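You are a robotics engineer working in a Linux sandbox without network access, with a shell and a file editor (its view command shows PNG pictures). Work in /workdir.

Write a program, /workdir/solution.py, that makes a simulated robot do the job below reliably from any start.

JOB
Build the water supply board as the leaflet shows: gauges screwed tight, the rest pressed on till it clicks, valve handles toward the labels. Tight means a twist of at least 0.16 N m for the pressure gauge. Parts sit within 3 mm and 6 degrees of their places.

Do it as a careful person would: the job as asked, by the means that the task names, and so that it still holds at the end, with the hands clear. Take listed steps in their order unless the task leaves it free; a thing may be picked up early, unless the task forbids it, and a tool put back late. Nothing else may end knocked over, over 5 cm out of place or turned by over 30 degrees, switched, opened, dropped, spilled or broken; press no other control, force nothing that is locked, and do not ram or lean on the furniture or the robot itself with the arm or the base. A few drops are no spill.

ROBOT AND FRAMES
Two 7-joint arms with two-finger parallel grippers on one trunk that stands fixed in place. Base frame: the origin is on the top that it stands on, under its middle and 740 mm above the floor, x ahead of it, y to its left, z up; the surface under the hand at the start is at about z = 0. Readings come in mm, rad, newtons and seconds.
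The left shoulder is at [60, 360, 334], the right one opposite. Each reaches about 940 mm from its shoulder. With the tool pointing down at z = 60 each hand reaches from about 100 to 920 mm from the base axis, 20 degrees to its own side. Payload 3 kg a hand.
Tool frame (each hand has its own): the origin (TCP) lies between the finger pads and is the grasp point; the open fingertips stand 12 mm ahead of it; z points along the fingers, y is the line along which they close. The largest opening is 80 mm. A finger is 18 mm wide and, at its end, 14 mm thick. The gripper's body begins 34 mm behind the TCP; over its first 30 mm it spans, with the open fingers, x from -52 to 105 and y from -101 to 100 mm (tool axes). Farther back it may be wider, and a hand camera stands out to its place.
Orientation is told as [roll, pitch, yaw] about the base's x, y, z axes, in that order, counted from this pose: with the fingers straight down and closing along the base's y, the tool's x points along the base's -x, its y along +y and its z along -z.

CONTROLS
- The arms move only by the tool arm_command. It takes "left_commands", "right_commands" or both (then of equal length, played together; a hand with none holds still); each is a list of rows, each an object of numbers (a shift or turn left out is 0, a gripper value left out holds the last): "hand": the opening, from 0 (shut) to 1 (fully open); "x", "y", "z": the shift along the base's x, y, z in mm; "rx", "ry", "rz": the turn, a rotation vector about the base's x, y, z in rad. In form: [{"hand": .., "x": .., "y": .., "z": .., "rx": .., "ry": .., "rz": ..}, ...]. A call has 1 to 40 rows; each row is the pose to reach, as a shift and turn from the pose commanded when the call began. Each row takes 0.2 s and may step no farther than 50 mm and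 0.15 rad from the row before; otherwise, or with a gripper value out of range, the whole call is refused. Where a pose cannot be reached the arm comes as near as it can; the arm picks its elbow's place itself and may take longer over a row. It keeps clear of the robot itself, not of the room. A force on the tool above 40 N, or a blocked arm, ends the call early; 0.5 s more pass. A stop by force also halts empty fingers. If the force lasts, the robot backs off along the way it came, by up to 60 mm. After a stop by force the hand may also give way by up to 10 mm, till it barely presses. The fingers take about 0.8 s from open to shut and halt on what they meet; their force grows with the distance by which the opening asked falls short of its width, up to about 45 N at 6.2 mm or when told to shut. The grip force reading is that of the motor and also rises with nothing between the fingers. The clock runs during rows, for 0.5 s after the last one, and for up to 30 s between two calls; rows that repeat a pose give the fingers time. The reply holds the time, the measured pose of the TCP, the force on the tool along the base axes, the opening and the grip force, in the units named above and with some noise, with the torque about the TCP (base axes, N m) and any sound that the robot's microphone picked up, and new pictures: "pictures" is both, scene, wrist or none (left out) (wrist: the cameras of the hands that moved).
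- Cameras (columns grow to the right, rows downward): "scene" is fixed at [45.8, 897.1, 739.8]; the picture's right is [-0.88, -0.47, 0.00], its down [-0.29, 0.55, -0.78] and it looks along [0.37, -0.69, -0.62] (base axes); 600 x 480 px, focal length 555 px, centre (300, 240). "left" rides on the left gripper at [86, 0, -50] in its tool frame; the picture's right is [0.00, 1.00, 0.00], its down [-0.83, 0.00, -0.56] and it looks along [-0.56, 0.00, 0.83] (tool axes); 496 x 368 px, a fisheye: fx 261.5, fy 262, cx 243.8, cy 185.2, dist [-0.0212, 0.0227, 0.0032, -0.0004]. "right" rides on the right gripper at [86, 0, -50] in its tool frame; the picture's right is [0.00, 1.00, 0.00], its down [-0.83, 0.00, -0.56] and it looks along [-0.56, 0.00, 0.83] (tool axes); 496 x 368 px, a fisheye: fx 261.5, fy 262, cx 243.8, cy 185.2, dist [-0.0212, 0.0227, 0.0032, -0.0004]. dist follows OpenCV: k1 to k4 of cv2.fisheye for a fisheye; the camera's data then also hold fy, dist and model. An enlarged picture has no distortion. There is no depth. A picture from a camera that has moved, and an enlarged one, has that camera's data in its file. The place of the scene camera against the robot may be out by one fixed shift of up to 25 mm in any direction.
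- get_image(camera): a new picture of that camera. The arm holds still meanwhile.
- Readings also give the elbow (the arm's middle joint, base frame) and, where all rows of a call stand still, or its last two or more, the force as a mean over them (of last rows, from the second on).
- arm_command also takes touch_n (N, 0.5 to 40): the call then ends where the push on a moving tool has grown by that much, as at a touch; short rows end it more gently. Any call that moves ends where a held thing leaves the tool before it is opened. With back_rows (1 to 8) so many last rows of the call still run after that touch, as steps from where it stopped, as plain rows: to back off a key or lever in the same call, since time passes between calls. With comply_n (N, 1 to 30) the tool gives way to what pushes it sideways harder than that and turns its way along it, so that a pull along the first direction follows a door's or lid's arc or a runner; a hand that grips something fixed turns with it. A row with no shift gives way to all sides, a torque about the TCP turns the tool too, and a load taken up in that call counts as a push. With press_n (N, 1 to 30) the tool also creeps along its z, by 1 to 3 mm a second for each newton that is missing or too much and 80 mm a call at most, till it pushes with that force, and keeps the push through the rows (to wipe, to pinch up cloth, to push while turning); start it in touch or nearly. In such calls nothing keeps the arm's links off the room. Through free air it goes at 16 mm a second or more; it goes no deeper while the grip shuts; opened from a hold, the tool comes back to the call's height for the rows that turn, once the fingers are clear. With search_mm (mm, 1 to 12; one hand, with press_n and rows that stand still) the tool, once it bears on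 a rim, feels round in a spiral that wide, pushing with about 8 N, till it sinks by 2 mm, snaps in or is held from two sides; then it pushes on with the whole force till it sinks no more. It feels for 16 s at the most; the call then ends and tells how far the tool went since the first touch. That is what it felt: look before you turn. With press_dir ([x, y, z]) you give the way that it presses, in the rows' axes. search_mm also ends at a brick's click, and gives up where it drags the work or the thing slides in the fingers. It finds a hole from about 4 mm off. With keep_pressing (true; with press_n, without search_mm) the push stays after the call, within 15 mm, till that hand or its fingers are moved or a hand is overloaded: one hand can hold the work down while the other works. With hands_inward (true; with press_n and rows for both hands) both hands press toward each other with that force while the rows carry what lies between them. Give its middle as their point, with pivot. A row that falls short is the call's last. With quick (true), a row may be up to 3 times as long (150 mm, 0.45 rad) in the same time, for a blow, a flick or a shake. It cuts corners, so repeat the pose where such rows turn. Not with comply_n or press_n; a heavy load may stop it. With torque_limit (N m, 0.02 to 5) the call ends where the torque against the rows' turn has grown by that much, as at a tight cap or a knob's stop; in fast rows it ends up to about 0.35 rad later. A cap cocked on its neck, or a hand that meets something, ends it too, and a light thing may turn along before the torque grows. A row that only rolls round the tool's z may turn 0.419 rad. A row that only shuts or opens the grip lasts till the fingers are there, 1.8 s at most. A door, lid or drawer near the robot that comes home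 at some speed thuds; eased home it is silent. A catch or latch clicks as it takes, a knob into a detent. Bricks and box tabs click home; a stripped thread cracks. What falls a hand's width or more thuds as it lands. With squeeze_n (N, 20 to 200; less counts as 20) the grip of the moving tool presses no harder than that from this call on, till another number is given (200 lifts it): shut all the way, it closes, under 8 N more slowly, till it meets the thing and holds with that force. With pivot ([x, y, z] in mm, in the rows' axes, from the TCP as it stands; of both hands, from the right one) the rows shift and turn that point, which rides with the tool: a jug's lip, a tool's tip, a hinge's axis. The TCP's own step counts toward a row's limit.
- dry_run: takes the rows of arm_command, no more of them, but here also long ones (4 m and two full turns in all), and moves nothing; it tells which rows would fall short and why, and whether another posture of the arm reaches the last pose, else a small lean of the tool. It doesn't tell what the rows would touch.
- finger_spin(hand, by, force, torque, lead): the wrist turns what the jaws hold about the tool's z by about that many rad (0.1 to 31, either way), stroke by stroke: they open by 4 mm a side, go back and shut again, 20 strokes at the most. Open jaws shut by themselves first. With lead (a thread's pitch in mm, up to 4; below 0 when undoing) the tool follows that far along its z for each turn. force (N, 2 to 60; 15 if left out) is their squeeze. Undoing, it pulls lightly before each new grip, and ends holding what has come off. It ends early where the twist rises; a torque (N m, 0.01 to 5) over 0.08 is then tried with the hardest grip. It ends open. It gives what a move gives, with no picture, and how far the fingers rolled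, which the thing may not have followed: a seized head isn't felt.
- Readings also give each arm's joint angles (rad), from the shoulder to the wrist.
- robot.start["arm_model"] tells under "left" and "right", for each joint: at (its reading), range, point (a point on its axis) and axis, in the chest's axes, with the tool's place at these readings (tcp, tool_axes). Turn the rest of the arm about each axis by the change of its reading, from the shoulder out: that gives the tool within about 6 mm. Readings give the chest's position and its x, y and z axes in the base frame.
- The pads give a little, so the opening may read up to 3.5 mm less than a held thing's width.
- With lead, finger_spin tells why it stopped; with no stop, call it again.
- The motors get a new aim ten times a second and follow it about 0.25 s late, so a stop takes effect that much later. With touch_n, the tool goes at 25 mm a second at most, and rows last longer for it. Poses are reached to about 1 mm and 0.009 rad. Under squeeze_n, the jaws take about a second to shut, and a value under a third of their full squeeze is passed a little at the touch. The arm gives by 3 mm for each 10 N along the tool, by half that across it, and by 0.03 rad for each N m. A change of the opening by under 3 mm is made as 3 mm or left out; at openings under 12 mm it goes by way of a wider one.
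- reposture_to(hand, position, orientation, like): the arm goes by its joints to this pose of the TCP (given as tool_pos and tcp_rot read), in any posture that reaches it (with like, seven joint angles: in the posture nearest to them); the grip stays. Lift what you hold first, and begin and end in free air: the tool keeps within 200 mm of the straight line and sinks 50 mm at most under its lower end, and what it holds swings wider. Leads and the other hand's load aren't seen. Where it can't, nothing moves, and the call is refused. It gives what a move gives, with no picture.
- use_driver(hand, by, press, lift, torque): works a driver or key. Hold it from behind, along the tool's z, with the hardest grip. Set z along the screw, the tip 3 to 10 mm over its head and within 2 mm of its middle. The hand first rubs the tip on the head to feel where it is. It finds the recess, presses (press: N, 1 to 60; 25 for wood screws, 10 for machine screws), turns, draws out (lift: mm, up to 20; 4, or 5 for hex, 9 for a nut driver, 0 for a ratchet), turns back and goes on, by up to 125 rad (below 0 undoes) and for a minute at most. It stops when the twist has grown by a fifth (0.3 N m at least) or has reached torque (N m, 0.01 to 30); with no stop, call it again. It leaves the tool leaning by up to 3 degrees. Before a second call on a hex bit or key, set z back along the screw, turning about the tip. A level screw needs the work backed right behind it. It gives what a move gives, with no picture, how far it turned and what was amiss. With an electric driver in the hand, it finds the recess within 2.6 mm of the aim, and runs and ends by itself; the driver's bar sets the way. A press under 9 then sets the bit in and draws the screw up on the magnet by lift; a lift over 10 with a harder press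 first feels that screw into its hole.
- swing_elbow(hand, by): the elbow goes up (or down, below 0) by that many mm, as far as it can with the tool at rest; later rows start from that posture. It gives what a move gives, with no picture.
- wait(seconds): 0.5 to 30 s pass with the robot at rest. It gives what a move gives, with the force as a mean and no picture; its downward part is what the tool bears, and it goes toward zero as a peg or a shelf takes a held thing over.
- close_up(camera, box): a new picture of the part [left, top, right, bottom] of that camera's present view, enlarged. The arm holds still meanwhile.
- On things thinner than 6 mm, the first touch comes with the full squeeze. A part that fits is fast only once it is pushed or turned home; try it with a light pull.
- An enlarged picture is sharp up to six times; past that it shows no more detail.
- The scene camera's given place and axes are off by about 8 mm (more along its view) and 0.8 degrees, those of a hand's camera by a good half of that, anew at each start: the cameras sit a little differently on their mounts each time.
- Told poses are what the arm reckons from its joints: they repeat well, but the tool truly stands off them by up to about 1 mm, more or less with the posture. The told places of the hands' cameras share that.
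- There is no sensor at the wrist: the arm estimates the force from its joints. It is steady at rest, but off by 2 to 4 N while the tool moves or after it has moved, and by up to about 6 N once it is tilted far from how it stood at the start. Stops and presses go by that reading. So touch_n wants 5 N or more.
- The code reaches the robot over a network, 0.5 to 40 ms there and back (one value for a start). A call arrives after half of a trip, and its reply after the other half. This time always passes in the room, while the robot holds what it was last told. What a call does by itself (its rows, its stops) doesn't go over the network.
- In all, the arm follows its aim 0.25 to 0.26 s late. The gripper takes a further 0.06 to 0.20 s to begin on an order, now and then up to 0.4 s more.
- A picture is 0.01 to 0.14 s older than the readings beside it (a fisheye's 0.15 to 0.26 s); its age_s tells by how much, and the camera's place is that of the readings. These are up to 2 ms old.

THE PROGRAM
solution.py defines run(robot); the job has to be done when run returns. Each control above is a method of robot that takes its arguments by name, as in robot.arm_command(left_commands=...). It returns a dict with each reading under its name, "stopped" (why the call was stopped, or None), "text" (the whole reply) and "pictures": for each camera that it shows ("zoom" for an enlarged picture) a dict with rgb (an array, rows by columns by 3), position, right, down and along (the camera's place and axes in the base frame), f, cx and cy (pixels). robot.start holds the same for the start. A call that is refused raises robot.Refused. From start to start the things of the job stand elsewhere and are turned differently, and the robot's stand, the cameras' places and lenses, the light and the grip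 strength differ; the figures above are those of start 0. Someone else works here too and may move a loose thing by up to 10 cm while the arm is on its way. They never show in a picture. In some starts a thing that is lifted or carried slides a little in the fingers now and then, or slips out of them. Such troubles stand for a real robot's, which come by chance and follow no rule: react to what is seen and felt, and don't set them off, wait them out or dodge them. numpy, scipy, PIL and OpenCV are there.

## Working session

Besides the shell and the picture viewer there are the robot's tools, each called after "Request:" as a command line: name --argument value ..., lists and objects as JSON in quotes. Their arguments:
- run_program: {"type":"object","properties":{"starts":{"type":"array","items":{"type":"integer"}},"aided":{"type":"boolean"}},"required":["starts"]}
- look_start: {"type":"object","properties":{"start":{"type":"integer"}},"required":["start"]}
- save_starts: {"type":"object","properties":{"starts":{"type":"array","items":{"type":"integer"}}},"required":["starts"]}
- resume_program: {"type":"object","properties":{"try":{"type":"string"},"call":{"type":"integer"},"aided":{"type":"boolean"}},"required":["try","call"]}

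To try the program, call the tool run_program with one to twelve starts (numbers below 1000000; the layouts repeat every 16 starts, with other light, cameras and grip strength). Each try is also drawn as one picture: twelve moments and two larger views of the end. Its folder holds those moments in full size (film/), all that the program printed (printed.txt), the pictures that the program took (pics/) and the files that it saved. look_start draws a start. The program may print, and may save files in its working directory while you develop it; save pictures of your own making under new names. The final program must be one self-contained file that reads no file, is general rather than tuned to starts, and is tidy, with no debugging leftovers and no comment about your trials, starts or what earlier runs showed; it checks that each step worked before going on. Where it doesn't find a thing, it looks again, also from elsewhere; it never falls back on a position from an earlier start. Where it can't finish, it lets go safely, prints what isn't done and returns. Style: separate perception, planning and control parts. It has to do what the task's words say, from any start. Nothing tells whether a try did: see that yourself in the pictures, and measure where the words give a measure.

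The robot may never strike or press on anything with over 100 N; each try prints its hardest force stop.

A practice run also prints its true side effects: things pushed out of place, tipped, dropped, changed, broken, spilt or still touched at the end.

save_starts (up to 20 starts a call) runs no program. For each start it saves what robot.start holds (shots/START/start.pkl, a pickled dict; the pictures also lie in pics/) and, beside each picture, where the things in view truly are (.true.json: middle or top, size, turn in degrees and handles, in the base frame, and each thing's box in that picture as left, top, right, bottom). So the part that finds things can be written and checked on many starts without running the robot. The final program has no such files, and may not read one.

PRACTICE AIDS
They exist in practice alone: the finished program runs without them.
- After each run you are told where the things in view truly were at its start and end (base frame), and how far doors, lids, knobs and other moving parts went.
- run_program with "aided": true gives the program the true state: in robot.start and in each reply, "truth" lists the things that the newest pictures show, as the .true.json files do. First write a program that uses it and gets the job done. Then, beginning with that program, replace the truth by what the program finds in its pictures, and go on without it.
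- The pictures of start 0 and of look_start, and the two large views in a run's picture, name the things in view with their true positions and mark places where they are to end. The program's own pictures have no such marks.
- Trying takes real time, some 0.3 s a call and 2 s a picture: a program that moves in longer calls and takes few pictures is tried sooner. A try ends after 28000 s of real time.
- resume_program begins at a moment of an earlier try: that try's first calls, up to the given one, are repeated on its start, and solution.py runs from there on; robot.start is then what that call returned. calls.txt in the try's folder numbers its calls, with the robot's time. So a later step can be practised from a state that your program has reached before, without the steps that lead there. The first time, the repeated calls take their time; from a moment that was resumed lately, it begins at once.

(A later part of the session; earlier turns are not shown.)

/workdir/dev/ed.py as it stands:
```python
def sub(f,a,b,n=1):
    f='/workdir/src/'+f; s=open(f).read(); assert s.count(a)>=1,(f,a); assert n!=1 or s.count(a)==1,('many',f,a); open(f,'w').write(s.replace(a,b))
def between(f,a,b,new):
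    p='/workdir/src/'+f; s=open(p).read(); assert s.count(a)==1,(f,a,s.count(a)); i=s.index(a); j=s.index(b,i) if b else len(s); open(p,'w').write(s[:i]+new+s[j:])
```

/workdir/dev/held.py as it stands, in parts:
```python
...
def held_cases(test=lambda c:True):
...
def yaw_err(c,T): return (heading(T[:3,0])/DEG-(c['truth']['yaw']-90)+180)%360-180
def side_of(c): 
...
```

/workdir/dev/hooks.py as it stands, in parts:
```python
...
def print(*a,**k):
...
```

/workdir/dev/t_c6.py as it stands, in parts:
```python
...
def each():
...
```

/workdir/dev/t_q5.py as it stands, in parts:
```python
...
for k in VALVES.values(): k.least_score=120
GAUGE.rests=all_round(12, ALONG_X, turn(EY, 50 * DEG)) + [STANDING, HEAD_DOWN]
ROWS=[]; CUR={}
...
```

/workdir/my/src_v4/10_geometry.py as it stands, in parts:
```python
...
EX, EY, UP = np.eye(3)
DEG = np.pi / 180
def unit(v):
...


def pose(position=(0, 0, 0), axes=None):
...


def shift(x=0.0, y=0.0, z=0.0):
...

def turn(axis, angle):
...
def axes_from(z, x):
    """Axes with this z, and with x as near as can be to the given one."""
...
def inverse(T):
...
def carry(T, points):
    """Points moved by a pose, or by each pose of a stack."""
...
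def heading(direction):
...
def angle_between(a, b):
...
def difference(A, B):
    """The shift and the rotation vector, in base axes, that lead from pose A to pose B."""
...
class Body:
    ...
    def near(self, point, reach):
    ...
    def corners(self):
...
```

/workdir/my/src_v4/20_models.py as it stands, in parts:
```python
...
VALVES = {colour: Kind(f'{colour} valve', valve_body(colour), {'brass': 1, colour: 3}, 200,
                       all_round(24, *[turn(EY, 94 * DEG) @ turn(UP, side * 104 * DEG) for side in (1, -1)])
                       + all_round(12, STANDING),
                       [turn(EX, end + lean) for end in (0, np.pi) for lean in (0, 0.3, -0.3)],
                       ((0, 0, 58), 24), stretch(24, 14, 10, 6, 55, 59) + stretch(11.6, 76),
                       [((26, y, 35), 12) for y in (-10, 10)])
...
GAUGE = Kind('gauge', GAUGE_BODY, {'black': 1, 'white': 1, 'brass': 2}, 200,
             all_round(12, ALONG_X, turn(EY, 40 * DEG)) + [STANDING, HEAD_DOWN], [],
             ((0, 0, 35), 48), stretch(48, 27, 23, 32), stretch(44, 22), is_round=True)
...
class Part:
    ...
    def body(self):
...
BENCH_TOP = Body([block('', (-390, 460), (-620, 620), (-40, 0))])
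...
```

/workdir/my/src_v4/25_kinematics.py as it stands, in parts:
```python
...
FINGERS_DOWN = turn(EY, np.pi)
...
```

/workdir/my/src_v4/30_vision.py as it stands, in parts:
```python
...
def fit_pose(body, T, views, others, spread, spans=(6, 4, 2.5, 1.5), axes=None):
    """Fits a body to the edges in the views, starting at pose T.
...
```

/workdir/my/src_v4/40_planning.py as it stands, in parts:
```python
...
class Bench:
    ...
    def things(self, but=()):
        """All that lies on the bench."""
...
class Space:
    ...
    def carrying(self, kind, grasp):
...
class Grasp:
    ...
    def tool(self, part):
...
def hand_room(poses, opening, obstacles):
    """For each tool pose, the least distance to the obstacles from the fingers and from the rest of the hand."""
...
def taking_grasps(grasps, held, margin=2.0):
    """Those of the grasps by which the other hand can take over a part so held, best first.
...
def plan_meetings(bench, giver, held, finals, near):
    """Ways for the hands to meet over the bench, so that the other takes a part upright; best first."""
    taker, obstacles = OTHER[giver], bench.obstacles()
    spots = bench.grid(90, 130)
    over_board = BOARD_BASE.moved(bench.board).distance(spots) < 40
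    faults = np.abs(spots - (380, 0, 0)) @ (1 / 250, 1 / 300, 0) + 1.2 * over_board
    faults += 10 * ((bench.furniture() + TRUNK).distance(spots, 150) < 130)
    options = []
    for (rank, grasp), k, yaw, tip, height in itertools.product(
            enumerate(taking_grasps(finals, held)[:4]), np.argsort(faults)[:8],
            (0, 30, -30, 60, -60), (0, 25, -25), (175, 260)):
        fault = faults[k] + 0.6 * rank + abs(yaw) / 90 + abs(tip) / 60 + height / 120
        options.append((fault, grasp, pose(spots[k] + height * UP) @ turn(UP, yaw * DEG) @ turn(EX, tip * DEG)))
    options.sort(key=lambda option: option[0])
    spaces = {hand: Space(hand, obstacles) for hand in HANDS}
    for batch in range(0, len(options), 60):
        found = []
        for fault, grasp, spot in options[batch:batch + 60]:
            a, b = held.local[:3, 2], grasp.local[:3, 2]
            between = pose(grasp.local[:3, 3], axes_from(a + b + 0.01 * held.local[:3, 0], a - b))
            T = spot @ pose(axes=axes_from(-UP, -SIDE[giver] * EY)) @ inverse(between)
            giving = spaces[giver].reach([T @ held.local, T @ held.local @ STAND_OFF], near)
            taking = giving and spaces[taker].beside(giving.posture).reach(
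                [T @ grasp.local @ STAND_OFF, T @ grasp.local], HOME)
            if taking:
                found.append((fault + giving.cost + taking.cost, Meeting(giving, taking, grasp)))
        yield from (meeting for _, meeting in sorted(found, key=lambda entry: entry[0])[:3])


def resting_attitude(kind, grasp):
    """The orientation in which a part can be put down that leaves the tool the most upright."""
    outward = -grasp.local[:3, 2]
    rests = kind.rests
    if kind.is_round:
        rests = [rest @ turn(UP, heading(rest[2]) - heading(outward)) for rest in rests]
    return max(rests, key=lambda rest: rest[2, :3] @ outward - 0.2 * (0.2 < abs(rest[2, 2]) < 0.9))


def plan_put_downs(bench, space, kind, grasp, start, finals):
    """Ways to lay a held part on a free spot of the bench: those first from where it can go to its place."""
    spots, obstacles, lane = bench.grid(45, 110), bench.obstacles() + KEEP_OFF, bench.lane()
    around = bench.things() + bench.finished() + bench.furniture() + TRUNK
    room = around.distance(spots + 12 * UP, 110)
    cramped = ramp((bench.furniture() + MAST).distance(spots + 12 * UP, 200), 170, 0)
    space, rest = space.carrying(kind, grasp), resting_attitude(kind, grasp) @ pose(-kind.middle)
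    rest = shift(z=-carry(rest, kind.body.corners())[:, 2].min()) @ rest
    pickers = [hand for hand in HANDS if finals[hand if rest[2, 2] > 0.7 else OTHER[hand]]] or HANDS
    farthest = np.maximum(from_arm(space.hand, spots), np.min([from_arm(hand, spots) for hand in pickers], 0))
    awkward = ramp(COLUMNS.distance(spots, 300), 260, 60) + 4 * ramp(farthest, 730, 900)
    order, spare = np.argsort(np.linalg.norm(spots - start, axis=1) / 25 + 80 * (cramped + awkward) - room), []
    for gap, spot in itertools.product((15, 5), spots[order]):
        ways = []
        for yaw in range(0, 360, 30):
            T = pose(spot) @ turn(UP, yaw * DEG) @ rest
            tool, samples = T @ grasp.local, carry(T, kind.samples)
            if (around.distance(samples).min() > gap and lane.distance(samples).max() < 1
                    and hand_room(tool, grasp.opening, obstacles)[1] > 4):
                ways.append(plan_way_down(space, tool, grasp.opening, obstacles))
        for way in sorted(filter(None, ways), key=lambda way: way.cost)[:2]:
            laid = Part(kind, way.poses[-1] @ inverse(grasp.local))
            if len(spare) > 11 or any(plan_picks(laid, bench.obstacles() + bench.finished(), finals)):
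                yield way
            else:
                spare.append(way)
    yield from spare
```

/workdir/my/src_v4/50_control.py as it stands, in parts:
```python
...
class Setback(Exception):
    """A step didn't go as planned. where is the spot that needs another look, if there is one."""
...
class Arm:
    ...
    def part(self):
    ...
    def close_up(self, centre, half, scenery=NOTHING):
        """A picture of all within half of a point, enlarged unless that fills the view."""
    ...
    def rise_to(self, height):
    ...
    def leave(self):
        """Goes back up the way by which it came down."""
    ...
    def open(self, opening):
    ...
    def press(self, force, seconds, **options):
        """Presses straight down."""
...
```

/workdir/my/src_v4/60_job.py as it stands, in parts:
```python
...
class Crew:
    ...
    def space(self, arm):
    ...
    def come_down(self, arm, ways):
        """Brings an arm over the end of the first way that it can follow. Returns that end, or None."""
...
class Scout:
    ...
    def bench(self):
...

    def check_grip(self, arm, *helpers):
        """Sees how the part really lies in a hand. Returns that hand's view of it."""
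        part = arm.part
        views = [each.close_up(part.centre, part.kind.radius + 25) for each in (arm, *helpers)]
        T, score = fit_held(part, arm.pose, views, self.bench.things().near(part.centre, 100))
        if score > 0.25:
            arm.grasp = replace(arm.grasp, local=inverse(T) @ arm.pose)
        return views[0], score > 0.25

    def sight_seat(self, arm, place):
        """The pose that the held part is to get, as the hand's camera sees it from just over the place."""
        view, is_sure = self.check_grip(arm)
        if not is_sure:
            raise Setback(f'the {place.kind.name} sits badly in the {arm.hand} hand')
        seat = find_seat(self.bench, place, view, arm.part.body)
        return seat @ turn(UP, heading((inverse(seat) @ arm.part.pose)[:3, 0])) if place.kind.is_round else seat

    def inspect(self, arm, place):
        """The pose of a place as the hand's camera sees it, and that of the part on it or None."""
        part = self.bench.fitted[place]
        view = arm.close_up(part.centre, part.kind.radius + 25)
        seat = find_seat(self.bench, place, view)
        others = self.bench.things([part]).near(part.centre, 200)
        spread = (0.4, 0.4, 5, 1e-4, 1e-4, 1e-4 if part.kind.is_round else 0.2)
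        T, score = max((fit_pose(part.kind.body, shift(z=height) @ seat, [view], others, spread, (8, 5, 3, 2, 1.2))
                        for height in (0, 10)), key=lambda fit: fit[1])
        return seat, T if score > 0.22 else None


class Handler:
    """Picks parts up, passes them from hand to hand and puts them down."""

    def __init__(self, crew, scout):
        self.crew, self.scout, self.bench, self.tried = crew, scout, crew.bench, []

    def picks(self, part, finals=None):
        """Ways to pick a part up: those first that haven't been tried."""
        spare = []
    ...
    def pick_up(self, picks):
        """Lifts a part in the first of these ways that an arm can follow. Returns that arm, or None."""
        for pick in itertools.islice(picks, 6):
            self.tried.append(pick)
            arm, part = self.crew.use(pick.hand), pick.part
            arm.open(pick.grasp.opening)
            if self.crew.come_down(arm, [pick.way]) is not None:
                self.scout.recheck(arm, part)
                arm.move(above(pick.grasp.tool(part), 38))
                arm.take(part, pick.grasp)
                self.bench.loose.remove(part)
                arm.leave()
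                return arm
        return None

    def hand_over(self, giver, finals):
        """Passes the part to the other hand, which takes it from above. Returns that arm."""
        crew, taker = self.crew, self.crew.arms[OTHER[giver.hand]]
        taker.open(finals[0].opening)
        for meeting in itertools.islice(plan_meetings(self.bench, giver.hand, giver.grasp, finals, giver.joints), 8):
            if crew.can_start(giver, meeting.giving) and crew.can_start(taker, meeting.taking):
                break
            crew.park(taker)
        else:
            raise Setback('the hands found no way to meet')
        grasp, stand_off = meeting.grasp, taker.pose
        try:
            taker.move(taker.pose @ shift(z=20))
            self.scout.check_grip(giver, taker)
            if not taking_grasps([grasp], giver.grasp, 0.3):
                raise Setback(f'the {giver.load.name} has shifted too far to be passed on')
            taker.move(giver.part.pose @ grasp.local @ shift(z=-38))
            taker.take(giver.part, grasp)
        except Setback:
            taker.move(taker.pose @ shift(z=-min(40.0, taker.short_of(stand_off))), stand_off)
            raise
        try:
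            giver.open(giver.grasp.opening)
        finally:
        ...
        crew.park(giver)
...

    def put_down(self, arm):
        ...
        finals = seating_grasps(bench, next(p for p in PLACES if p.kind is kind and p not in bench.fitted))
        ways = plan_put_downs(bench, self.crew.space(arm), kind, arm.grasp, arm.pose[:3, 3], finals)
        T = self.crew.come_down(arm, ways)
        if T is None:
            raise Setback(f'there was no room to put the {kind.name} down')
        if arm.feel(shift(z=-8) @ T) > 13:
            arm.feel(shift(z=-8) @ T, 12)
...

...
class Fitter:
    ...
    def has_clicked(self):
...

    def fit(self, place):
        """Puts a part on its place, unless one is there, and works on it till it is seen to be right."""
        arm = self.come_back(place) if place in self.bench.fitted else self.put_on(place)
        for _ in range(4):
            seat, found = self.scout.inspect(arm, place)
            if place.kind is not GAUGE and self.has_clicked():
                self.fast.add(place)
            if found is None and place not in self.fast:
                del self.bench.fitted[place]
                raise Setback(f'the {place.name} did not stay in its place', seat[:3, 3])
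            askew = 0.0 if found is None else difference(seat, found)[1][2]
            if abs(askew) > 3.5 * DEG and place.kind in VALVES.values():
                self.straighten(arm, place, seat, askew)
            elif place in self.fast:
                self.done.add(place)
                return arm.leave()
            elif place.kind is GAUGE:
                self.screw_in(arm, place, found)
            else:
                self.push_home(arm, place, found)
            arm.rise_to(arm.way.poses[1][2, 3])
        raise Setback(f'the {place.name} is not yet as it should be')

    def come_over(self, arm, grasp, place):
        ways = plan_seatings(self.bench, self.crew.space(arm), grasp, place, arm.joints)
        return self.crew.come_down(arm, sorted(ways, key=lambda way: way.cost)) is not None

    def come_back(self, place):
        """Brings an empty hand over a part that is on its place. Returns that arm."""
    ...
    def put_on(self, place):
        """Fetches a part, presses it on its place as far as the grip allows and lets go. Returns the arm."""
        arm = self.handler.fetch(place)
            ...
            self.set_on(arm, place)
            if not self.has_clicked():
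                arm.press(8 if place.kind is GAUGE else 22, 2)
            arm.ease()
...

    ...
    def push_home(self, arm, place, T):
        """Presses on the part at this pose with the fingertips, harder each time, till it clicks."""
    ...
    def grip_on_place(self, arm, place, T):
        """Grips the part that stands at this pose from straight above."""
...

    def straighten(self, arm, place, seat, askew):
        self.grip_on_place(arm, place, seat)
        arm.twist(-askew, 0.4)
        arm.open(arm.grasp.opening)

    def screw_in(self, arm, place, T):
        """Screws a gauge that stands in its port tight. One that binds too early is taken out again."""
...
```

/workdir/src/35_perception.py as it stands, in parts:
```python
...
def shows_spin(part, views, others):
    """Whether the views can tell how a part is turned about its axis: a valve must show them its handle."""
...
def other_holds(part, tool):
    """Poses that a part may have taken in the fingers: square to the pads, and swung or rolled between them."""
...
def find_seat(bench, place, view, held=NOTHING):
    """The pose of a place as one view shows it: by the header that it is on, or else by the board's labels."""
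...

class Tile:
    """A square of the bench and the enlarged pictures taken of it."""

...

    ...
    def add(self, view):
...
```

```bash
cd /workdir; export OMP_NUM_THREADS=1 OPENBLAS_NUM_THREADS=1; cat > /tmp/e1.py <<'EOF'
exec(open('/workdir/dev/ed.py').read())
between('35_perception.py','def other_holds(','def find_seat(','''def likely_holds(part, tool):
    """Batches of poses that a part may have in the fingers: as thought; square to the pads and swung; or rolled."""
    yield [part.pose]
    axis, closing, tcp = part.pose[:3, 2], tool[:3, 1], pose(tool[:3, 3])
    along = (axis @ closing) * closing
    square = unit(along if abs(axis @ closing) > 0.8 else axis - along)
    T = tcp @ turn(unit(np.cross(axis, square)), angle_between(axis, square)) @ inverse(tcp) @ part.pose
    yield [tcp @ turn(closing, swing * DEG) @ inverse(tcp) @ T for swing in (0, 20, -20, 40, -40)]
    if part.kind in VALVES.values():
        yield [T @ turn(UP, roll * DEG) for roll in range(30, 360, 30)]


SURE_HOLD = 0.42


def fit_held(part, tool, views, others):
    """The pose of a held part, which lies centred between the pads, and how well the views agree."""
    def fit(start, swing=0.2, spans=(12, 8, 5, 3, 2, 1.2)):
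        axes = np.roll(axes_from(tool[:3, 1], start[:3, 2] + 0.01 * tool[:3, 2]), -1, axis=1)
        spin = 0.2 if shows_spin(Part(part.kind, start), views, others) else 0.001
        return fit_pose(part.kind.body, start, views, others, (4, 1.5, 5, 0.002, swing, spin), spans, axes)

    best = fit(part.pose, 0.002, (7, 5, 3, 2, 1.2))
    for starts in likely_holds(part, tool):
        other = max(map(fit, starts), key=lambda found: found[1])
        best = other if other[1] > best[1] + 0.05 else best
        if best[1] > SURE_HOLD:
            break
    return best


''')
EOF
python /tmp/e1.py; cat > dev/t_q10.py <<'EOF'
exec(open('/workdir/dev/held.py').read())
last=None
for c in held_cases(lambda c:c['who']=='inspect' and 'valve' in c['kind']):
    if c['views'][0]['pic']['index']==last: continue
    last=c['views'][0]['pic']['index']; out=[]
    for sp in (0,15,-15,25,-25,50,-50,90,180):
        T,s=fit_pose(c['K'].body,c['T']@turn(UP,sp*DEG),c['V'],c['O'],(0.4,0.4,5,1e-4,1e-4,0.2),(8,5,3,2,1.2))
        out.append('%4.0f/%.2f'%(yaw_err(c,T),s))
    print(c['run'][9:],c['k'],'side %3.0f'%side_of(c),*out,flush=True)
EOF
python dev/t_q10.py | head -40;  cat my/a.txt my/b.txt
```

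```text
0 65 side 166   -0/0.86    0/0.77   -0/0.86   29/0.66  -20/0.69   53/0.55  -54/0.54   87/0.48  178/0.47
0 68 side 167   -0/0.89   -0/0.86  -19/0.74    1/0.75  -19/0.75   44/0.61  -56/0.55   86/0.47  176/0.53
0 75 side  30    1/0.95    1/0.96    1/0.92    1/0.95  -10/0.64   45/0.57  -56/0.59  101/0.52 -175/0.68
2 66 side  42   -1/0.85   -1/0.85   -1/0.85    1/0.81   -2/0.79   55/0.59  -51/0.54   88/0.55 -179/0.57
2 69 side  43   -1/0.85   -0/0.85   -0/0.82   -0/0.86   -2/0.73   54/0.58  -55/0.51  101/0.59 -175/0.52
2 78 side 172   -1/0.87   -1/0.86   -0/0.85   21/0.69  -25/0.65   44/0.58  -52/0.53   89/0.46  179/0.50
2 85 side  33   -1/0.84    0/0.82   -1/0.81    2/0.73  -25/0.48   57/0.48  -53/0.42  101/0.44 -179/0.43
2 88 side  33   -0/0.86    0/0.78   -1/0.83   10/0.57  -18/0.52   59/0.48  -50/0.42   92/0.41  173/0.63
2 97 side  11   -0/0.78    1/0.79   -1/0.68    9/0.57   -8/0.42   45/0.40  -51/0.32   85/0.37 -179/0.57
2 108 side 119   -3/0.71    6/0.68   -5/0.64   15/0.66  -14/0.51   47/0.63  -51/0.53   81/0.60 -161/0.45
2 111 side 116   -2/0.70    5/0.68   -4/0.62   12/0.62   -6/0.54   48/0.67  -47/0.50   81/0.61  180/0.46
2 114 side 115   -2/0.68    6/0.63   -4/0.59   12/0.61   -7/0.53   48/0.66  -45/0.49   82/0.60 -177/0.45
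2 117 side 115   -3/0.66    5/0.65   -4/0.59   12/0.63   -6/0.54   47/0.65  -46/0.50   81/0.59 -176/0.44
2 120 side 117   -2/0.68    5/0.63   -5/0.60   12/0.61   -8/0.53   46/0.64  -46/0.50   80/0.59 -176/0.44
2 123 side 115   -2/0.69    7/0.65   -4/0.60   12/0.63   -6/0.53   48/0.66  -46/0.51   82/0.59 -178/0.46
2 126 side 115   -2/0.67    6/0.66   -3/0.59   11/0.63   -7/0.52   46/0.65  -46/0.50   81/0.58  179/0.44
2 129 side 114   -2/0.67    6/0.65   -4/0.59   11/0.64   -7/0.53   46/0.64  -46/0.50   81/0.57 -180/0.44
2 132 side 118   -2/0.71    4/0.63   -5/0.59   12/0.61   -8/0.53   47/0.65  -46/0.49   80/0.58 -178/0.43
2 135 side 118    0/0.70    6/0.65   -4/0.61   13/0.61   -7/0.52   49/0.65  -48/0.49   81/0.59 -177/0.45
6 61 side  19   -1/0.90   -0/0.84   -1/0.91   27/0.48   -1/0.90   59/0.53  -41/0.54   89/0.52  169/0.62
6 64 side  19   -1/0.91   -0/0.85   -1/0.91   30/0.54   -1/0.90   59/0.54  -39/0.54   89/0.52  165/0.65
6 73 side   6    1/0.92    2/0.88    0/0.91   10/0.60   -1/0.90   57/0.54  -39/0.51   85/0.52  169/0.63
6 84 side 156    2/0.79    4/0.72    1/0.77   31/0.64    1/0.77   55/0.64  -45/0.57   88/0.55 -174/0.51
6 91 side  25    0/0.82    1/0.81    0/0.77    1/0.76   -1/0.63   45/0.48  -56/0.42  102/0.44  176/0.44
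6 94 side  25    0/0.86    1/0.86    0/0.77    1/0.79   -1/0.65   44/0.46  -56/0.39  100/0.44  176/0.50
6 101 side  10    1/0.82    0/0.57    0/0.82   31/0.44   -0/0.79   57/0.37  -36/0.44   96/0.36  165/0.56
7 77 side  30   -1/0.97   -1/0.92   -1/0.97   10/0.61   -1/0.97   58/0.60  -43/0.57   88/0.53  168/0.71
7 80 side  29   -1/0.97   -1/0.95   -1/0.97    6/0.66   -1/0.96   58/0.60  -43/0.58   87/0.54  169/0.73
7 91 side  28    1/0.93    1/0.94    1/0.93    1/0.93  -10/0.64   43/0.57  -55/0.56   98/0.51 -173/0.67
7 94 side  27    1/0.94    1/0.94    1/0.92    1/0.94  -19/0.57   40/0.57  -57/0.57   97/0.48 -169/0.67
7 101 side  44   -0/0.74    0/0.72   -0/0.72    4/0.64   -4/0.63   53/0.47  -52/0.54   89/0.45 -174/0.56
7 110 side 166   -1/0.72   -1/0.71   -6/0.69   19/0.58  -27/0.55   44/0.47  -55/0.51   78/0.47 -179/0.49
7 119 side  28    1/0.88    1/0.89    1/0.81    1/0.83  -10/0.58   47/0.44  -57/0.51   86/0.36  177/0.60
12 60 side  29    1/0.94    1/0.94    1/0.91    1/0.93    1/0.85   49/0.55  -56/0.60  100/0.50 -177/0.67
12 63 side  29    1/0.93    1/0.94    1/0.90    1/0.92   -8/0.69   47/0.56  -58/0.61  100/0.50 -175/0.70
12 72 side 152    0/0.81    0/0.78    0/0.82   17/0.62  -14/0.62   49/0.56  -42/0.46   83/0.42 -177/0.46
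12 79 side 166   -0/0.78   -0/0.77   -0/0.79   21/0.63  -25/0.63   47/0.61  -57/0.54   86/0.53  175/0.54
12 82 side 167   -0/0.79   -0/0.78   -2/0.76    1/0.75  -29/0.62   45/0.63  -57/0.53   85/0.53  175/0.51
12 91 side  29    0/0.88    0/0.75   -0/0.86    9/0.51   -0/0.84   57/0.45  -45/0.48  102/0.47  179/0.51
12 98 side  30    1/0.87    1/0.89    1/0.81    1/0.86  -10/0.58   45/0.44  -52/0.46   81/0.37 -178/0.55
030_start13 47 123
030_start12 99 138
030_start7 63 165
030_start8 112 126Traceback (most recent call last):
  File "/workdir/dev/t_q10.py", line 9, in <module>
    print(c['run'][9:],c['k'],'side %3.0f'%side_of(c),*out,flush=True)
    ~~~~~^^^^^^^^^^^^^^^^^^^^^^^^^^^^^^^^^^^^^^^^^^^^^^^^^^^^^^^^^^^^^
BrokenPipeError: [Errno 32] Broken pipe
Exception ignored on flushing sys.stdout:
BrokenPipeError: [Errno 32] Broken pipe
```

```bash
cd /workdir; export OMP_NUM_THREADS=1 OPENBLAS_NUM_THREADS=1; cat dev/v1.py; python dev/v1.py 030_start2 108 111 135 97; grep -n "straighten\|twist" runs/030_start2*/log.txt | head -30; tail -12 runs/030_start2*/log.txt | cut -c1-200
```

```text
# v1.py run fit... : overlays of fits
import sys; exec(open('/workdir/dev/jb.py').read())
J=Job(sys.argv[1]); ims=[]
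for k in sys.argv[2:]: ims+=J.show(int(k),380)
rows=[np.hstack(ims[i:i+4]+[0*ims[0]]*(4-len(ims[i:i+4]))) for i in range(0,len(ims),4)]
cv2.imwrite('/workdir/my/o.png',np.vstack(rows)[...,::-1])
213: 657  1065  1545     [finger_spin] stopped: the twist at the wrist rose to the torque asked for fingers rolled: 0.716 | strokes: 2 | stopped: the twist at the wrist rose to the torque asked for
257: 774  1324  1854     [finger_spin] stopped: the twist at the wrist rose to the torque asked for fingers rolled: 18.431 | strokes: 8 | stopped: the twist at the wrist rose to the torque asked for
431:1128  1839  2354   straighten left blue valve on stub 4 of the blue header [ 223.5 -286.5   73. ]t0 -0.09
436:1132  1846  2358    twist left 0.09 0.40 = None at [ 223.8 -287.6  131.1] F[-2.3  0.5 -0.1] w23.1
438:1135  1848  2360   straighten left blue valve on stub 4 of the blue header [ 223.2 -286.7   73. ]t0 -0.08
443:1139  1855  2364    twist left 0.08 0.40 = None at [ 224.1 -287.   131.8] F[-0.4 -0.2 -0.2] w22.9
445:1142  1857  2366   straighten left blue valve on stub 4 of the blue header [ 222.9 -286.6   73. ]t0 -0.09
450:1146  1864  2370    twist left 0.09 0.40 = None at [ 223.9 -287.3  131.3] F[ 0.8 -1.1 -0.6] w23.1
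452:1149  1866  2372   straighten left blue valve on stub 4 of the blue header [ 223.  -286.8   73. ]t0 -0.10
457:1153  1872  2376    twist left 0.10 0.40 = None at [ 223.9 -287.4  130.8] F[-1.9  1.4 -0.6] w23.1
464:1160  1880  2381   straighten left blue valve on stub 4 of the blue header [ 222.8 -286.6   73. ]t0 -0.09
469:1164  1887  2386    twist left 0.09 0.40 = None at [ 223.9 -287.6  131.5] F[ 0.1 -1.9  0.2] w23.1
471:1167  1889  2388   straighten left blue valve on stub 4 of the blue header [ 223.1 -286.6   73. ]t0 -0.08
476:1171  1896  2392    twist left 0.08 0.40 = None at [ 223.7 -287.8  131.3] F[-1.2 -0.3 -0.2] w23.1
478:1174  1898  2394   straighten left blue valve on stub 4 of the blue header [ 223.  -286.7   73. ]t0 -0.08
483:1178  1904  2398    twist left 0.08 0.40 = None at [ 223.8 -287.3  131.7] F[-1.6 -0.6  0.2] w23.1
485:1181  1907  2400   straighten left blue valve on stub 4 of the blue header [ 223.1 -286.7   73. ]t0 -0.09
490:1185  1913  2405    twist left 0.09 0.40 = None at [ 224.  -286.9  131.8] F[-0.9  0.1  0.3] w23.1
497:1192  1921  2410   straighten left blue valve on stub 4 of the blue header [ 222.9 -286.7   73. ]t0 -0.08
502:1196  1927  2414    twist left 0.08 0.40 = None at [ 223.7 -287.5  131.7] F[-1.5 -0.1 -1.7] w23.1
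1188  1918  2407  fit blue valve on stub 4 of the blue header
1188  1918  2407   come_back blue valve on stub 4 of the blue header
1190  1919  2408    [dry_run] every row is in reach: 
1192  1921  2410   inspect left blue valve on stub 4 of the blue header = ([ 222.9 -286.7   73. ]t0 [ 223.6 -287.6   71.2]t0) err[-1.1  0.4  0.9] tilt 0/0 turn -93.0 #133 s0.62 d[  0.9  -0.5 -10.8] r[
1192  1921  2410   straighten left blue valve on stub 4 of the blue header [ 222.9 -286.7   73. ]t0 -0.08
1194  1925  2412     feel left [ 222.9 -286.7  131. ]t0 = 0.37 at [ 222.6 -286.6  131.2] F[-2.6 -0.1 -0.3] w36.1
1195  1926  2413     shut left = None at [ 223.8 -287.3  131.7] F[-0.7 -2.4 -2. ] w23.1
1195  1926  2413    take left <blue valve [215, -287, 112] t0> UP w24+12 at[ 0. -0. 58.] m8.7 = None at [ 223.8 -287.3  131.7] F[-0.7 -2.4 -2. ] w23.1
1196  1927  2414     [arm_command] stopped: stopped in row 3 (left hand): the torque grew by the amount asked; the commanded pose is now the measured one
1196  1927  2414    twist left 0.08 0.40 = None at [ 223.7 -287.5  131.7] F[-1.5 -0.1 -1.7] w23.1
1199  1930  2417   inspect left blue valve on stub 4 of the blue header = ([ 223.2 -286.8   73. ]t0 [ 223.9 -287.6   71.3]t0) err[-0.7  0.2  0.9] tilt 0/0 turn -93.0 #136 s0.64 d[  0.8  -0.5 -10.9] r[
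1203  1937  2421  PRINT The water supply board is built.
```

View /workdir/my/o.png

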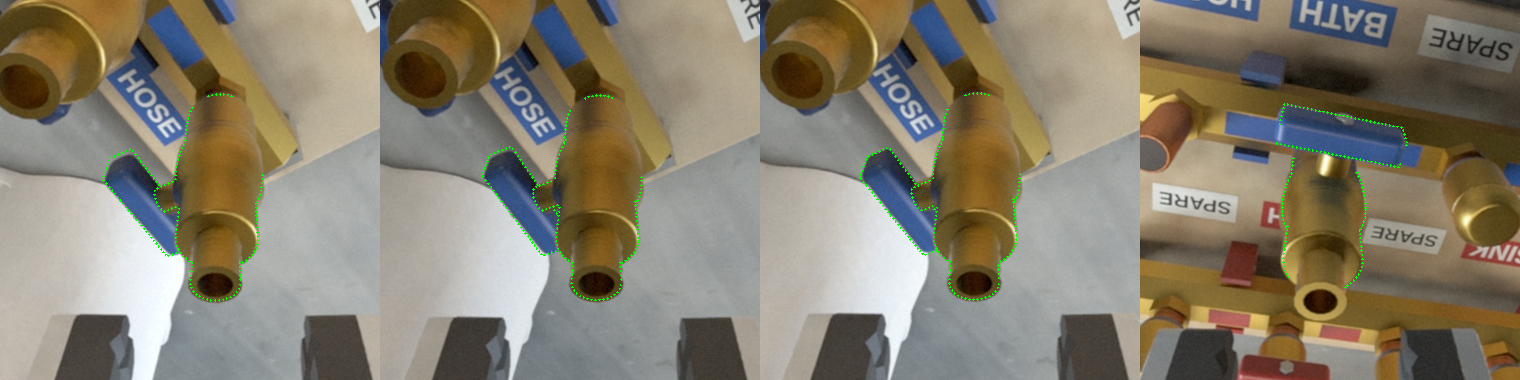

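```bash
cd /workdir; export OMP_NUM_THREADS=1 OPENBLAS_NUM_THREADS=1; cat > /tmp/e1.py <<'EOF'
exec(open('/workdir/dev/ed.py').read())
sub('20_models.py',"turn(EY, 40 * DEG)","turn(EY, 50 * DEG)")
between('40_planning.py','def resting_attitude(','def plan_put_downs(','''def resting_poses(kind, grasp):
    """Poses over the origin in which to let go of a held part: the way of resting that leaves the tool the most
    upright, and else as it hangs from the upright tool."""
    outward = -grasp.local[:3, 2]
    rests = kind.rests
    if kind.is_round:
        rests = [rest @ turn(UP, heading(rest[2]) - heading(outward)) for rest in rests]
    steadiest = max(rests, key=lambda rest: rest[2, :3] @ outward - 0.2 * (0.2 < abs(rest[2, 2]) < 0.9))
    for attitude in (steadiest, FINGERS_DOWN @ pose(axes=grasp.local[:3, :3].T)):
        T = attitude @ pose(-kind.middle)
        T = shift(z=-carry(T, kind.body.corners())[:, 2].min()) @ T
        if hand_room(T @ grasp.local, grasp.opening, BENCH_TOP)[1] > 4:
            yield T


''')
sub('40_planning.py','''def plan_put_downs(bench, space, kind, grasp, start, finals):
    """Ways to lay a held part on a free spot of the bench: those first from where it can go to its place."""
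''','''def plan_put_downs(bench, space, kind, grasp, rest, start, finals):
    """Ways to lay a held part so on a free spot of the bench: those first from where it can go to its place."""
''')
sub('40_planning.py','''    space, rest = space.carrying(kind, grasp), resting_attitude(kind, grasp) @ pose(-kind.middle)
    rest = shift(z=-carry(rest, kind.body.corners())[:, 2].min()) @ rest
''','''    space = space.carrying(kind, grasp)
''')
sub('60_job.py','''        ways = plan_put_downs(bench, self.crew.space(arm), kind, arm.grasp, arm.pose[:3, 3], finals)
        T = self.crew.come_down(arm, ways)
        if T is None:
            raise Setback(f'there was no room to put the {kind.name} down')
''','''        for rest in resting_poses(kind, arm.grasp):
            ways = plan_put_downs(bench, self.crew.space(arm), kind, arm.grasp, rest, arm.pose[:3, 3], finals)
            T = self.crew.come_down(arm, ways)
            if T is not None:
                break
        else:
            raise Setback(f'there was no room to put the {kind.name} down')
''')
sub('40_planning.py','''    options = []
    for (rank, grasp), k, yaw, tip, height in itertools.product(
            enumerate(taking_grasps(finals, held)[:4]), np.argsort(faults)[:8],
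            (0, 30, -30, 60, -60), (0, 25, -25), (175, 260)):
''','''    options, grasps = [], taking_grasps(finals, held) or taking_grasps(finals, held, 0.8)
    for (rank, grasp), k, yaw, tip, height in itertools.product(
            enumerate(grasps[:4]), np.argsort(faults)[:8], (0, 30, -30, 60, -60), (0, 25, -25), (175, 260)):
''')
between('60_job.py','    def check_grip(','    def sight_seat(','''    def check_grip(self, arm, *helpers):
        """Sees how the part really lies in a hand. Returns that hand's view of it, and whether that is sure."""
        part = arm.part
        views = [each.close_up(part.centre, part.kind.radius + 25) for each in (arm, *helpers)]
        T, score = fit_held(part, arm.pose, views, self.bench.things().near(part.centre, 100))
        if score > SURE_HOLD:
            arm.grasp = replace(arm.grasp, local=inverse(T) @ arm.pose)
        return views[0], score > SURE_HOLD

''')
sub('60_job.py','''                arm.leave()
                return arm
        return None
''','''                arm.leave()
                if pick.grasp.skew:
                    self.scout.check_grip(arm)
                return arm
        return None
''')
sub('60_job.py','''            self.scout.check_grip(giver, taker)
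            if not taking_grasps([grasp], giver.grasp, 0.3):
''','''            _, is_sure = self.scout.check_grip(giver, taker)
            if not (is_sure and taking_grasps([grasp], giver.grasp, 0.3)):
''')
between('60_job.py','''        others = self.bench.things([part]).near(part.centre, 200)
        spread = (0.4''','class Handler','''        return seat, find_seated(part.kind, seat, view, self.bench.things([part]).near(part.centre, 200))


''')
sub('35_perception.py','class Tile:','''def find_seated(kind, seat, view, others):
    """The pose of a part on its seat, where it may stand high or turned; None if the view doesn't show it."""
    spread = (0.4, 0.4, 5, 1e-4, 1e-4, 1e-4 if kind.is_round else 0.2)
    best = (None, 0.22)
    for spin, height in itertools.product((0, 16, -16) if kind in VALVES.values() else (0,), (0, 10)):
        start = shift(z=height) @ seat @ turn(UP, spin * DEG)
        T, score = fit_pose(kind.body, start, [view], others, spread, (8, 5, 3, 2, 1.2))
        if score > best[1] + 0.02:
            best = (T, score)
    return best[0]


class Tile:''')
between('60_job.py','    def fit(self, place):','    def come_over(','''    def fit(self, place):
        """Puts a part on its place, unless one is there, and works on it till it is fast and seen to be right.

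        A valve no longer turns once it has clicked, so it is set straight before it is pushed home.
        """
        arm = self.come_back(place) if place in self.bench.fitted else self.put_on(place)
        for attempt in range(6):
            seat, found = self.scout.inspect(arm, place)
            askew = 0.0 if found is None else difference(seat, found)[1][2]
            if place.kind is not GAUGE and self.has_clicked():
                self.fast.add(place)
            if place in self.fast:
                if abs(askew) < 7 * DEG:
                    self.done.add(place)
                return arm.leave()
            if found is None:
                del self.bench.fitted[place]
                raise Setback(f'the {place.name} did not stay in its place', seat[:3, 3])
            if place.kind is GAUGE:
                self.screw_in(arm, place, found)
            elif place.kind in VALVES.values() and abs(askew) > (2 + attempt / 2) * DEG:
                self.straighten(arm, place, found, askew)
            else:
                self.push_home(arm, place, found)
            arm.rise_to(arm.way.poses[1][2, 3])
        raise Setback(f'the {place.name} is not yet as it should be')

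''')
sub('60_job.py','''        """Fetches a part, presses it on its place as far as the grip allows and lets go. Returns the arm."""''',
'''        """Fetches a part and sets it on its place, pressing all but a valve as far as the grip allows.

        Returns the arm, which has let go and stands over the part.
        """''')
sub('60_job.py','''            if not self.has_clicked():
                arm.press(8 if place.kind is GAUGE else 22, 2)''','''            if not (self.has_clicked() or place.kind in VALVES.values()):
                arm.press(8 if place.kind is GAUGE else 22, 2)''')
sub('60_job.py','''    def straighten(self, arm, place, seat, askew):
        self.grip_on_place(arm, place, seat)
''','''    def straighten(self, arm, place, T, askew):
        """Turns back a valve that stands askew at this pose."""
        self.grip_on_place(arm, place, T)
''')
EOF
python /tmp/e1.py; cat my/a.txt my/b.txt; grep -n "resting_attitude\|plan_put_downs" dev/*.py src/*.py | cut -c1-160
```

```text
030_start13 47 123
030_start12 99 138
030_start11 159 161
030_start7 63 165
030_start8 112 126
030_start9 163 147
dev/t_q1.py:4:rest=resting_attitude(kind,g)@pose(-kind.middle); rest=shift(z=-carry(rest,kind.body.corners())[:,2].min())@rest
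src/40_planning.py:519:def plan_put_downs(bench, space, kind, grasp, rest, start, finals):
src/60_job.py:294:            ways = plan_put_downs(bench, self.crew.space(arm), kind, arm.grasp, rest, arm.pose[:3, 3], finals)
```

```bash
cd /workdir; for s in 0 2 6 7 8 9 10 11 12 13 14 15; do echo "== $s"; grep -n "PRINT" runs/030_start$s/log.txt runs/030_start${s}_*/log.txt 2>/dev/null | cut -d: -f2- | cut -c1-150 | awk '{k=$0; sub(/^[^P]*PRINT/,"",k); if(c[k]++<2) print}' | head -8; done; ls runs | tail -14
```

```text
== 0
319: 791  1289  1888  PRINT Setback: the left hand touched something on its way to the blue valve.
323: 795  1295  1902  PRINT Setback: there was no room to put the blue valve down.
327: 796  1295  1910  PRINT Setback: there was no room to put the blue valve down.
427: 823  1404  2134  PRINT Not done: blue valve on stub 1 of the blue header, blue valve on stub 3 of the blue header, blue valve on stub 4 of the bl
== 2
10: 187   238   661  PRINT Setback: the red header is no longer where it was.
228: 680  1098  1575  PRINT Setback: the gauge slipped out of the left hand.
459:1155  1875  2377  PRINT Setback: the blue valve on stub 4 of the blue header is not yet as it should be.
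492:1187  1915  2406  PRINT Setback: the blue valve on stub 4 of the blue header is not yet as it should be.
504:1203  1937  2421  PRINT The water supply board is built.
== 6
356: 860  1372  1993  PRINT The water supply board is built.
== 7
71: 316   424   939  PRINT Setback: the right hand touched something on its way to the end stop.
191: 550   760  1312  PRINT Setback: the gauge has moved.
465:1063  1692  2284  PRINT The water supply board is built.
== 8
31: 243   338   788  PRINT Setback: the end stop slipped out of the right hand.
437:1045  1713  2225  PRINT The water supply board is built.
== 9
108: 403   577  1024  PRINT Setback: the end stop could not be gripped.
434:1045  1718  2234  PRINT Setback: the blue valve slipped out of the right hand.
477:1180  1904  2386  PRINT The water supply board is built.
== 10
422: 989  1551  2167  PRINT The water supply board is built.
== 11
164: 502   707  1215  PRINT Setback: the gauge is no longer where it was.
190: 556   793  1305  PRINT Setback: the gauge is no longer where it was.
454:1051  1656  2187  PRINT The water supply board is built.
== 12
212: 572   890  1411  PRINT Setback: the gauge is no longer where it was.
221: 805  1187  1770  PRINT Setback: the gauge is no longer where it was.
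256:1588  2156  2737  PRINT Setback: no gauge was found.
426:2261  3094  3646  PRINT Not done: gauge on the blue header.
== 13
149: 447   636  1187  PRINT Setback: no end stop was found.
155: 590   797  1414  PRINT Setback: no end stop was found.
429:1949  2782  3556  PRINT Not done: end stop on stub 2 of the blue header.
== 14
263: 669  1121  1641  PRINT Setback: the right hand touched something on its way to the red valve.
443:1029  1658  2236  PRINT The water supply board is built.
== 15
359: 822  1279  1791  PRINT Setback: the blue valve on stub 3 of the blue header is not yet as it should be.
392: 860  1330  1832  PRINT Setback: the blue valve on stub 3 of the blue header is not yet as it should be.
638:1149  1719  2185  PRINT Not done: blue valve on stub 3 of the blue header.
029_start3
029_start5
030_start0
030_start10
030_start11
030_start12
030_start13
030_start14
030_start15
030_start2
030_start6
030_start7
030_start8
030_start9
```

```bash
cd /workdir; sed -n '1,14p' runs/030_start2/log.txt | cut -c1-330; echo; sed -n '62,72p;182,192p' runs/030_start7/log.txt | cut -c1-220; echo; sed -n '255,264p' runs/030_start14/log.txt | cut -c1-220; echo; sed -n '100,116p' runs/030_start9/log.txt | cut -c1-220; echo; sed -n '308,320p' runs/030_start0/log.txt | cut -c1-220
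```

```text
   2     0     3  get_bearings
  49    53    77  = None [ 280.4 -154.8    0.5] -0.16
  49    53    77  survey None
 182   202   592  = None <red header [229, -476, 32] t0> <blue header [265, -597, 32] t0> <end stop [454, 3, 12] t90> <red valve [83, 166, 15] t94> <blue valve [86, 75, 15] t94> <red valve [321, 64, 25] t81> <blue valve [238, 69, 24] t82> <gauge [416, 180, 31] t0> <gauge [512, 264, 22] t0> <end stop [455, 66, 12] t90> <blue valv
 182   202   592  clear_board
 182   202   602  fit red header
 182   202   602   fetch red header
 182   202   605    examine <red header [229, -476, 32] t0> right
 187   238   661    examine <red header [229, -476, 32] t0> right !! the red header is no longer where it was
 187   238   661  PRINT Setback: the red header is no longer where it was.
 187   238   662  survey [ 229.2 -475.7   32. ]
 241   308   774  = None <blue header [265, -597, 32] t0> <end stop [454, 3, 12] t90> <red valve [83, 166, 15] t94> <blue valve [86, 75, 15] t94> <red valve [321, 64, 25] t81> <blue valve [238, 69, 24] t82> <gauge [416, 180, 31] t0> <gauge [512, 264, 22] t0> <end stop [455, 66, 12] t90> <blue valve [251, 310, 15] t88> <end stop 
 241   308   774  fit red header
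 241   308   774   fetch red header

 292   380   898   fetch end stop on stub 2 of the red header
 292   380   903    examine <end stop [104, 202, 12] t90> right
 305   404   923    = <end stop [104, 202, 12] t90> err[-0.1  0.2  0.2] tilt 90/90 c0.88
 305   404   923    pick_up
 312   417   932     [dry_run] every row is in reach: 
 314   419   935     recheck right <end stop [104, 202, 12] t90> = None err[0.7 0.6 0.2] tilt 90/90 #18 s0.67 d[ 0.9  0.4 -0. ] r[-0.   0.   0.7]
 316   424   939       [arm_command] stopped: stopped in row 16 (right hand): the force on the tool changed by as much as was asked; the commanded pose now lies on the row's li
 316   424   939      feel right [101.7 193.7  15.6]t15 = 6.57 at [101.1 194.2  22.1] F[-1.8  0.6  4. ] w43.8
 316   424   939     take right <end stop [105, 203, 12] t90> side w24+12 at[3.4 0.  6.1] m7.6 SKEW !! the right hand touched something on its way to the end stop
 316   424   939  PRINT Setback: the right hand touched something on its way to the end stop.
 317   426   940  fit end stop on stub 2 of the red header
 532   738  1290   ease right = None at [273.9 -16.9  95.2] F[ 3.6 -2.8 -0.1] w23.5
 536   741  1294   inspect right end stop on stub 2 of the blue header = ([274.  -16.7  72.5]t0 [274.3 -16.8  71.5]t0) err[-0.   0.3 -0. ] tilt 0/0 #49 s0.80 d[  0.3  -0.2 -10.7] r[ 0.  0. -0.]
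 537   743  1295  fit gauge on the red header
 537   743  1295   fetch gauge on the red header
 537   743  1296    examine <gauge [374, 307, 31] t0> right
 545   754  1307    = <gauge [374, 306, 31] t0> err[-0.1  0.4  0.1] tilt 0/0 c0.75
 545   754  1307    pick_up
 548   758  1309     [dry_run] every row is in reach: 
 550   760  1312     recheck right <gauge [374, 306, 31] t0> !! the gauge has moved
 550   760  1312  PRINT Setback: the gauge has moved.
 551   761  1313  fit gauge on the red header

 648  1088  1615    examine <red valve [189, 101, 22] t74> right
 661  1110  1633    = <red valve [189, 102, 21] t75> err[ 0.1  1.3 -1.1] tilt 75/75 c0.85
 661  1110  1633    pick_up
 665  1116  1637     [dry_run] every row is in reach: 
 667  1118  1639     recheck right <red valve [189, 102, 21] t75> = None err[ 1.   1.2 -0.9] tilt 75/75 #62 s0.65 d[ 1.  -0.2  0.2] r[-0.  -0.   0.8]
 669  1121  1641       [arm_command] stopped: stopped in row 7 (right hand): the force on the tool changed by as much as was asked; the commanded pose now lies on the row's lin
 669  1121  1641      feel right [172.7  81.3  21.3]t15 = 25.78 at [172.8  81.8  47.1] F[ 0.5 -1.   0.9] w36.1
 669  1121  1641     take right <red valve [190, 102, 21] t75> side w24+12 at[ 0.  7. 14.] m8.7 !! the right hand touched something on its way to the red valve
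 669  1121  1641  PRINT Setback: the right hand touched something on its way to the red valve.
 670  1123  1643  fit red valve on stub 1 of the red header

 389   549   995      [dry_run] every row is in reach: 
 391   556  1003       [arm_command] stopped: stopped in row 22 (left hand): the force on the tool changed by as much as was asked; the commanded pose now lies on the row's lin
 391   556  1003      feel left [635.8 405.2  20.4]t0 = 7.74 at [636.6 404.8  28.1] F[-0.3 -1.9 -0.2] w43.5
 393   559  1007    examine <end stop [511, -5, 12] t90> right
 403   577  1023    = <end stop [512, -5, 12] t90> err[1.  0.6 0.2] tilt 90/90 c0.94
 403   577  1023    pick_up
 403   577  1024    make_room <end stop [512, -5, 12] t90>
 403   577  1024    make_room <end stop [512, -5, 12] t90> !! the end stop could not be gripped
 403   577  1024  PRINT Setback: the end stop could not be gripped.
 403   577  1024  fit end stop on stub 4 of the red header
 403   577  1024   fetch end stop on stub 4 of the red header
 403   577  1027    examine <end stop [512, -5, 12] t90> right
 410   591  1040    = <end stop [511, -5, 12] t90> err[0.4 0.7 0.2] tilt 90/90 c0.92
 410   591  1040    pick_up
 410   591  1041    make_room <end stop [511, -5, 12] t90>
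 410   591  1042     pick_up
 418   608  1053      [dry_run] every row is in reach: 

 771  1261  1859     recheck right <blue valve [198, 202, 15] t94> = None err[ 0.9 -0.8 -0. ] tilt 94/94 #77 s0.86 d[ 0.5 -0.5 -0. ] r[-0.  -0.   0.1]
 773  1266  1861      feel right [181.  215.7  24. ]t24 = 0.67 at [180.7 215.8  23.4] F[ 0.2  0.5 -2.1] w43.0
 774  1267  1862      shut right = None at [177.5 216.1  24. ] F[-5.1  0.5  0.5] w28.0
 774  1267  1862     take right <blue valve [199, 201, 15] t94> side w24+12 at[ 0.   9.7 16.6] m0.3 SKEW = None at [177.5 216.1  24. ] F[-5.1  0.5  0.5] w28.0
 776  1271  1866    hand_over right
 781  1277  1874     [dry_run] every row is in reach: 
 785  1283  1880     [dry_run] every row is in reach: 
 788  1284  1883     check_grip right left = ( False) side w28+12 at[ 1.1  9.4 17.2] m0.3 err[ 6.  -5.5  4.2] tilt 36/41 #78 s0.17 d[-0.6  6.2 -0.3] r[0.1 2.4 3.1]
 790  1287  1886       [arm_command] stopped: stopped in row 8 (left hand): the force on the tool changed by as much as was asked; the commanded pose now lies on the row's line
 790  1287  1886      feel left [408.  306.6 175.1]t36 = 26.87 at [416.6 320.7 196.3] F[2.5 0.9 2.6] w35.5
 790  1287  1886     take left <blue valve [395, 300, 160] t36> UP w24+12 at[ 0.  0. 58.] m9.0 !! the left hand touched something on its way to the blue valve
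 791  1289  1888  PRINT Setback: the left hand touched something on its way to the blue valve.
 791  1289  1888  put_down right
```

```bash
cd /workdir; export OMP_NUM_THREADS=1 OPENBLAS_NUM_THREADS=1; sed -n '192,200p' runs/030_start7/log.txt | cut -c1-200; cat dev/v2.py; python dev/v2.py 030_start2 183 187; cp my/o.png my/o1.png; python dev/v1.py 030_start7 50 51 62
```

```text
 551   761  1313  fit gauge on the red header
 551   761  1313   fetch gauge on the red header
 551   761  1313    examine <gauge [397, 519, 22] t0> left
 563   780  1328    = <gauge [396, 520, 22] t0> err[-0.   0.1  0.1] tilt 0/0 c0.83
 563   780  1328    pick_up
 566   784  1330     [dry_run] every row is in reach: 
 568   786  1332     recheck left <gauge [396, 520, 22] t0> = None err[ 0.5 -0.5  0.1] tilt 0/0 #51 s0.89 d[ 0.5 -0.6  0.1] r[ 0.   0.  -0.2]
 570   790  1335      feel left [396.5 519.5  35.1]t0 = 0.15 at [396.4 519.6  35.1] F[0.4 1.6 2.1] w59.6
 571   792  1337      shut left = None at [396.4 519.5  35. ] F[0.2 1.5 2.2] w47.1
# v2.py run from to [x,y,z half]: the pictures taken between two calls
import sys; exec(open('/workdir/dev/jb.py').read())
J=Job(sys.argv[1]); a,b=int(sys.argv[2]),int(sys.argv[3]); ims=[]
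crop=(np.array(eval(sys.argv[4]),float),float(sys.argv[5])) if len(sys.argv)>4 else None
for i,e in enumerate(J.log):
    if a<=e['n']<=b:
        v=J.view(i)
        if crop is not None and not v.shows(crop[0]): continue
        im=overlay(v,[],crop,380); cv2.putText(im,f"{i} n{e['n']} {e['cam'][0]}",(4,16),0,.5,(255,255,0)); ims.append(im)
        if crop is not None: print(i,[(t['name'],t['centre'],t['tilt']) for t in e['truth'] or [] if np.linalg.norm(t['centre']-crop[0])<crop[1]])
ims=ims[:12]
rows=[np.hstack(ims[i:i+4]+[0*ims[0]]*(4-len(ims[i:i+4]))) for i in range(0,len(ims),4)]
cv2.imwrite('/workdir/my/o.png',np.vstack(rows)[...,::-1])
```

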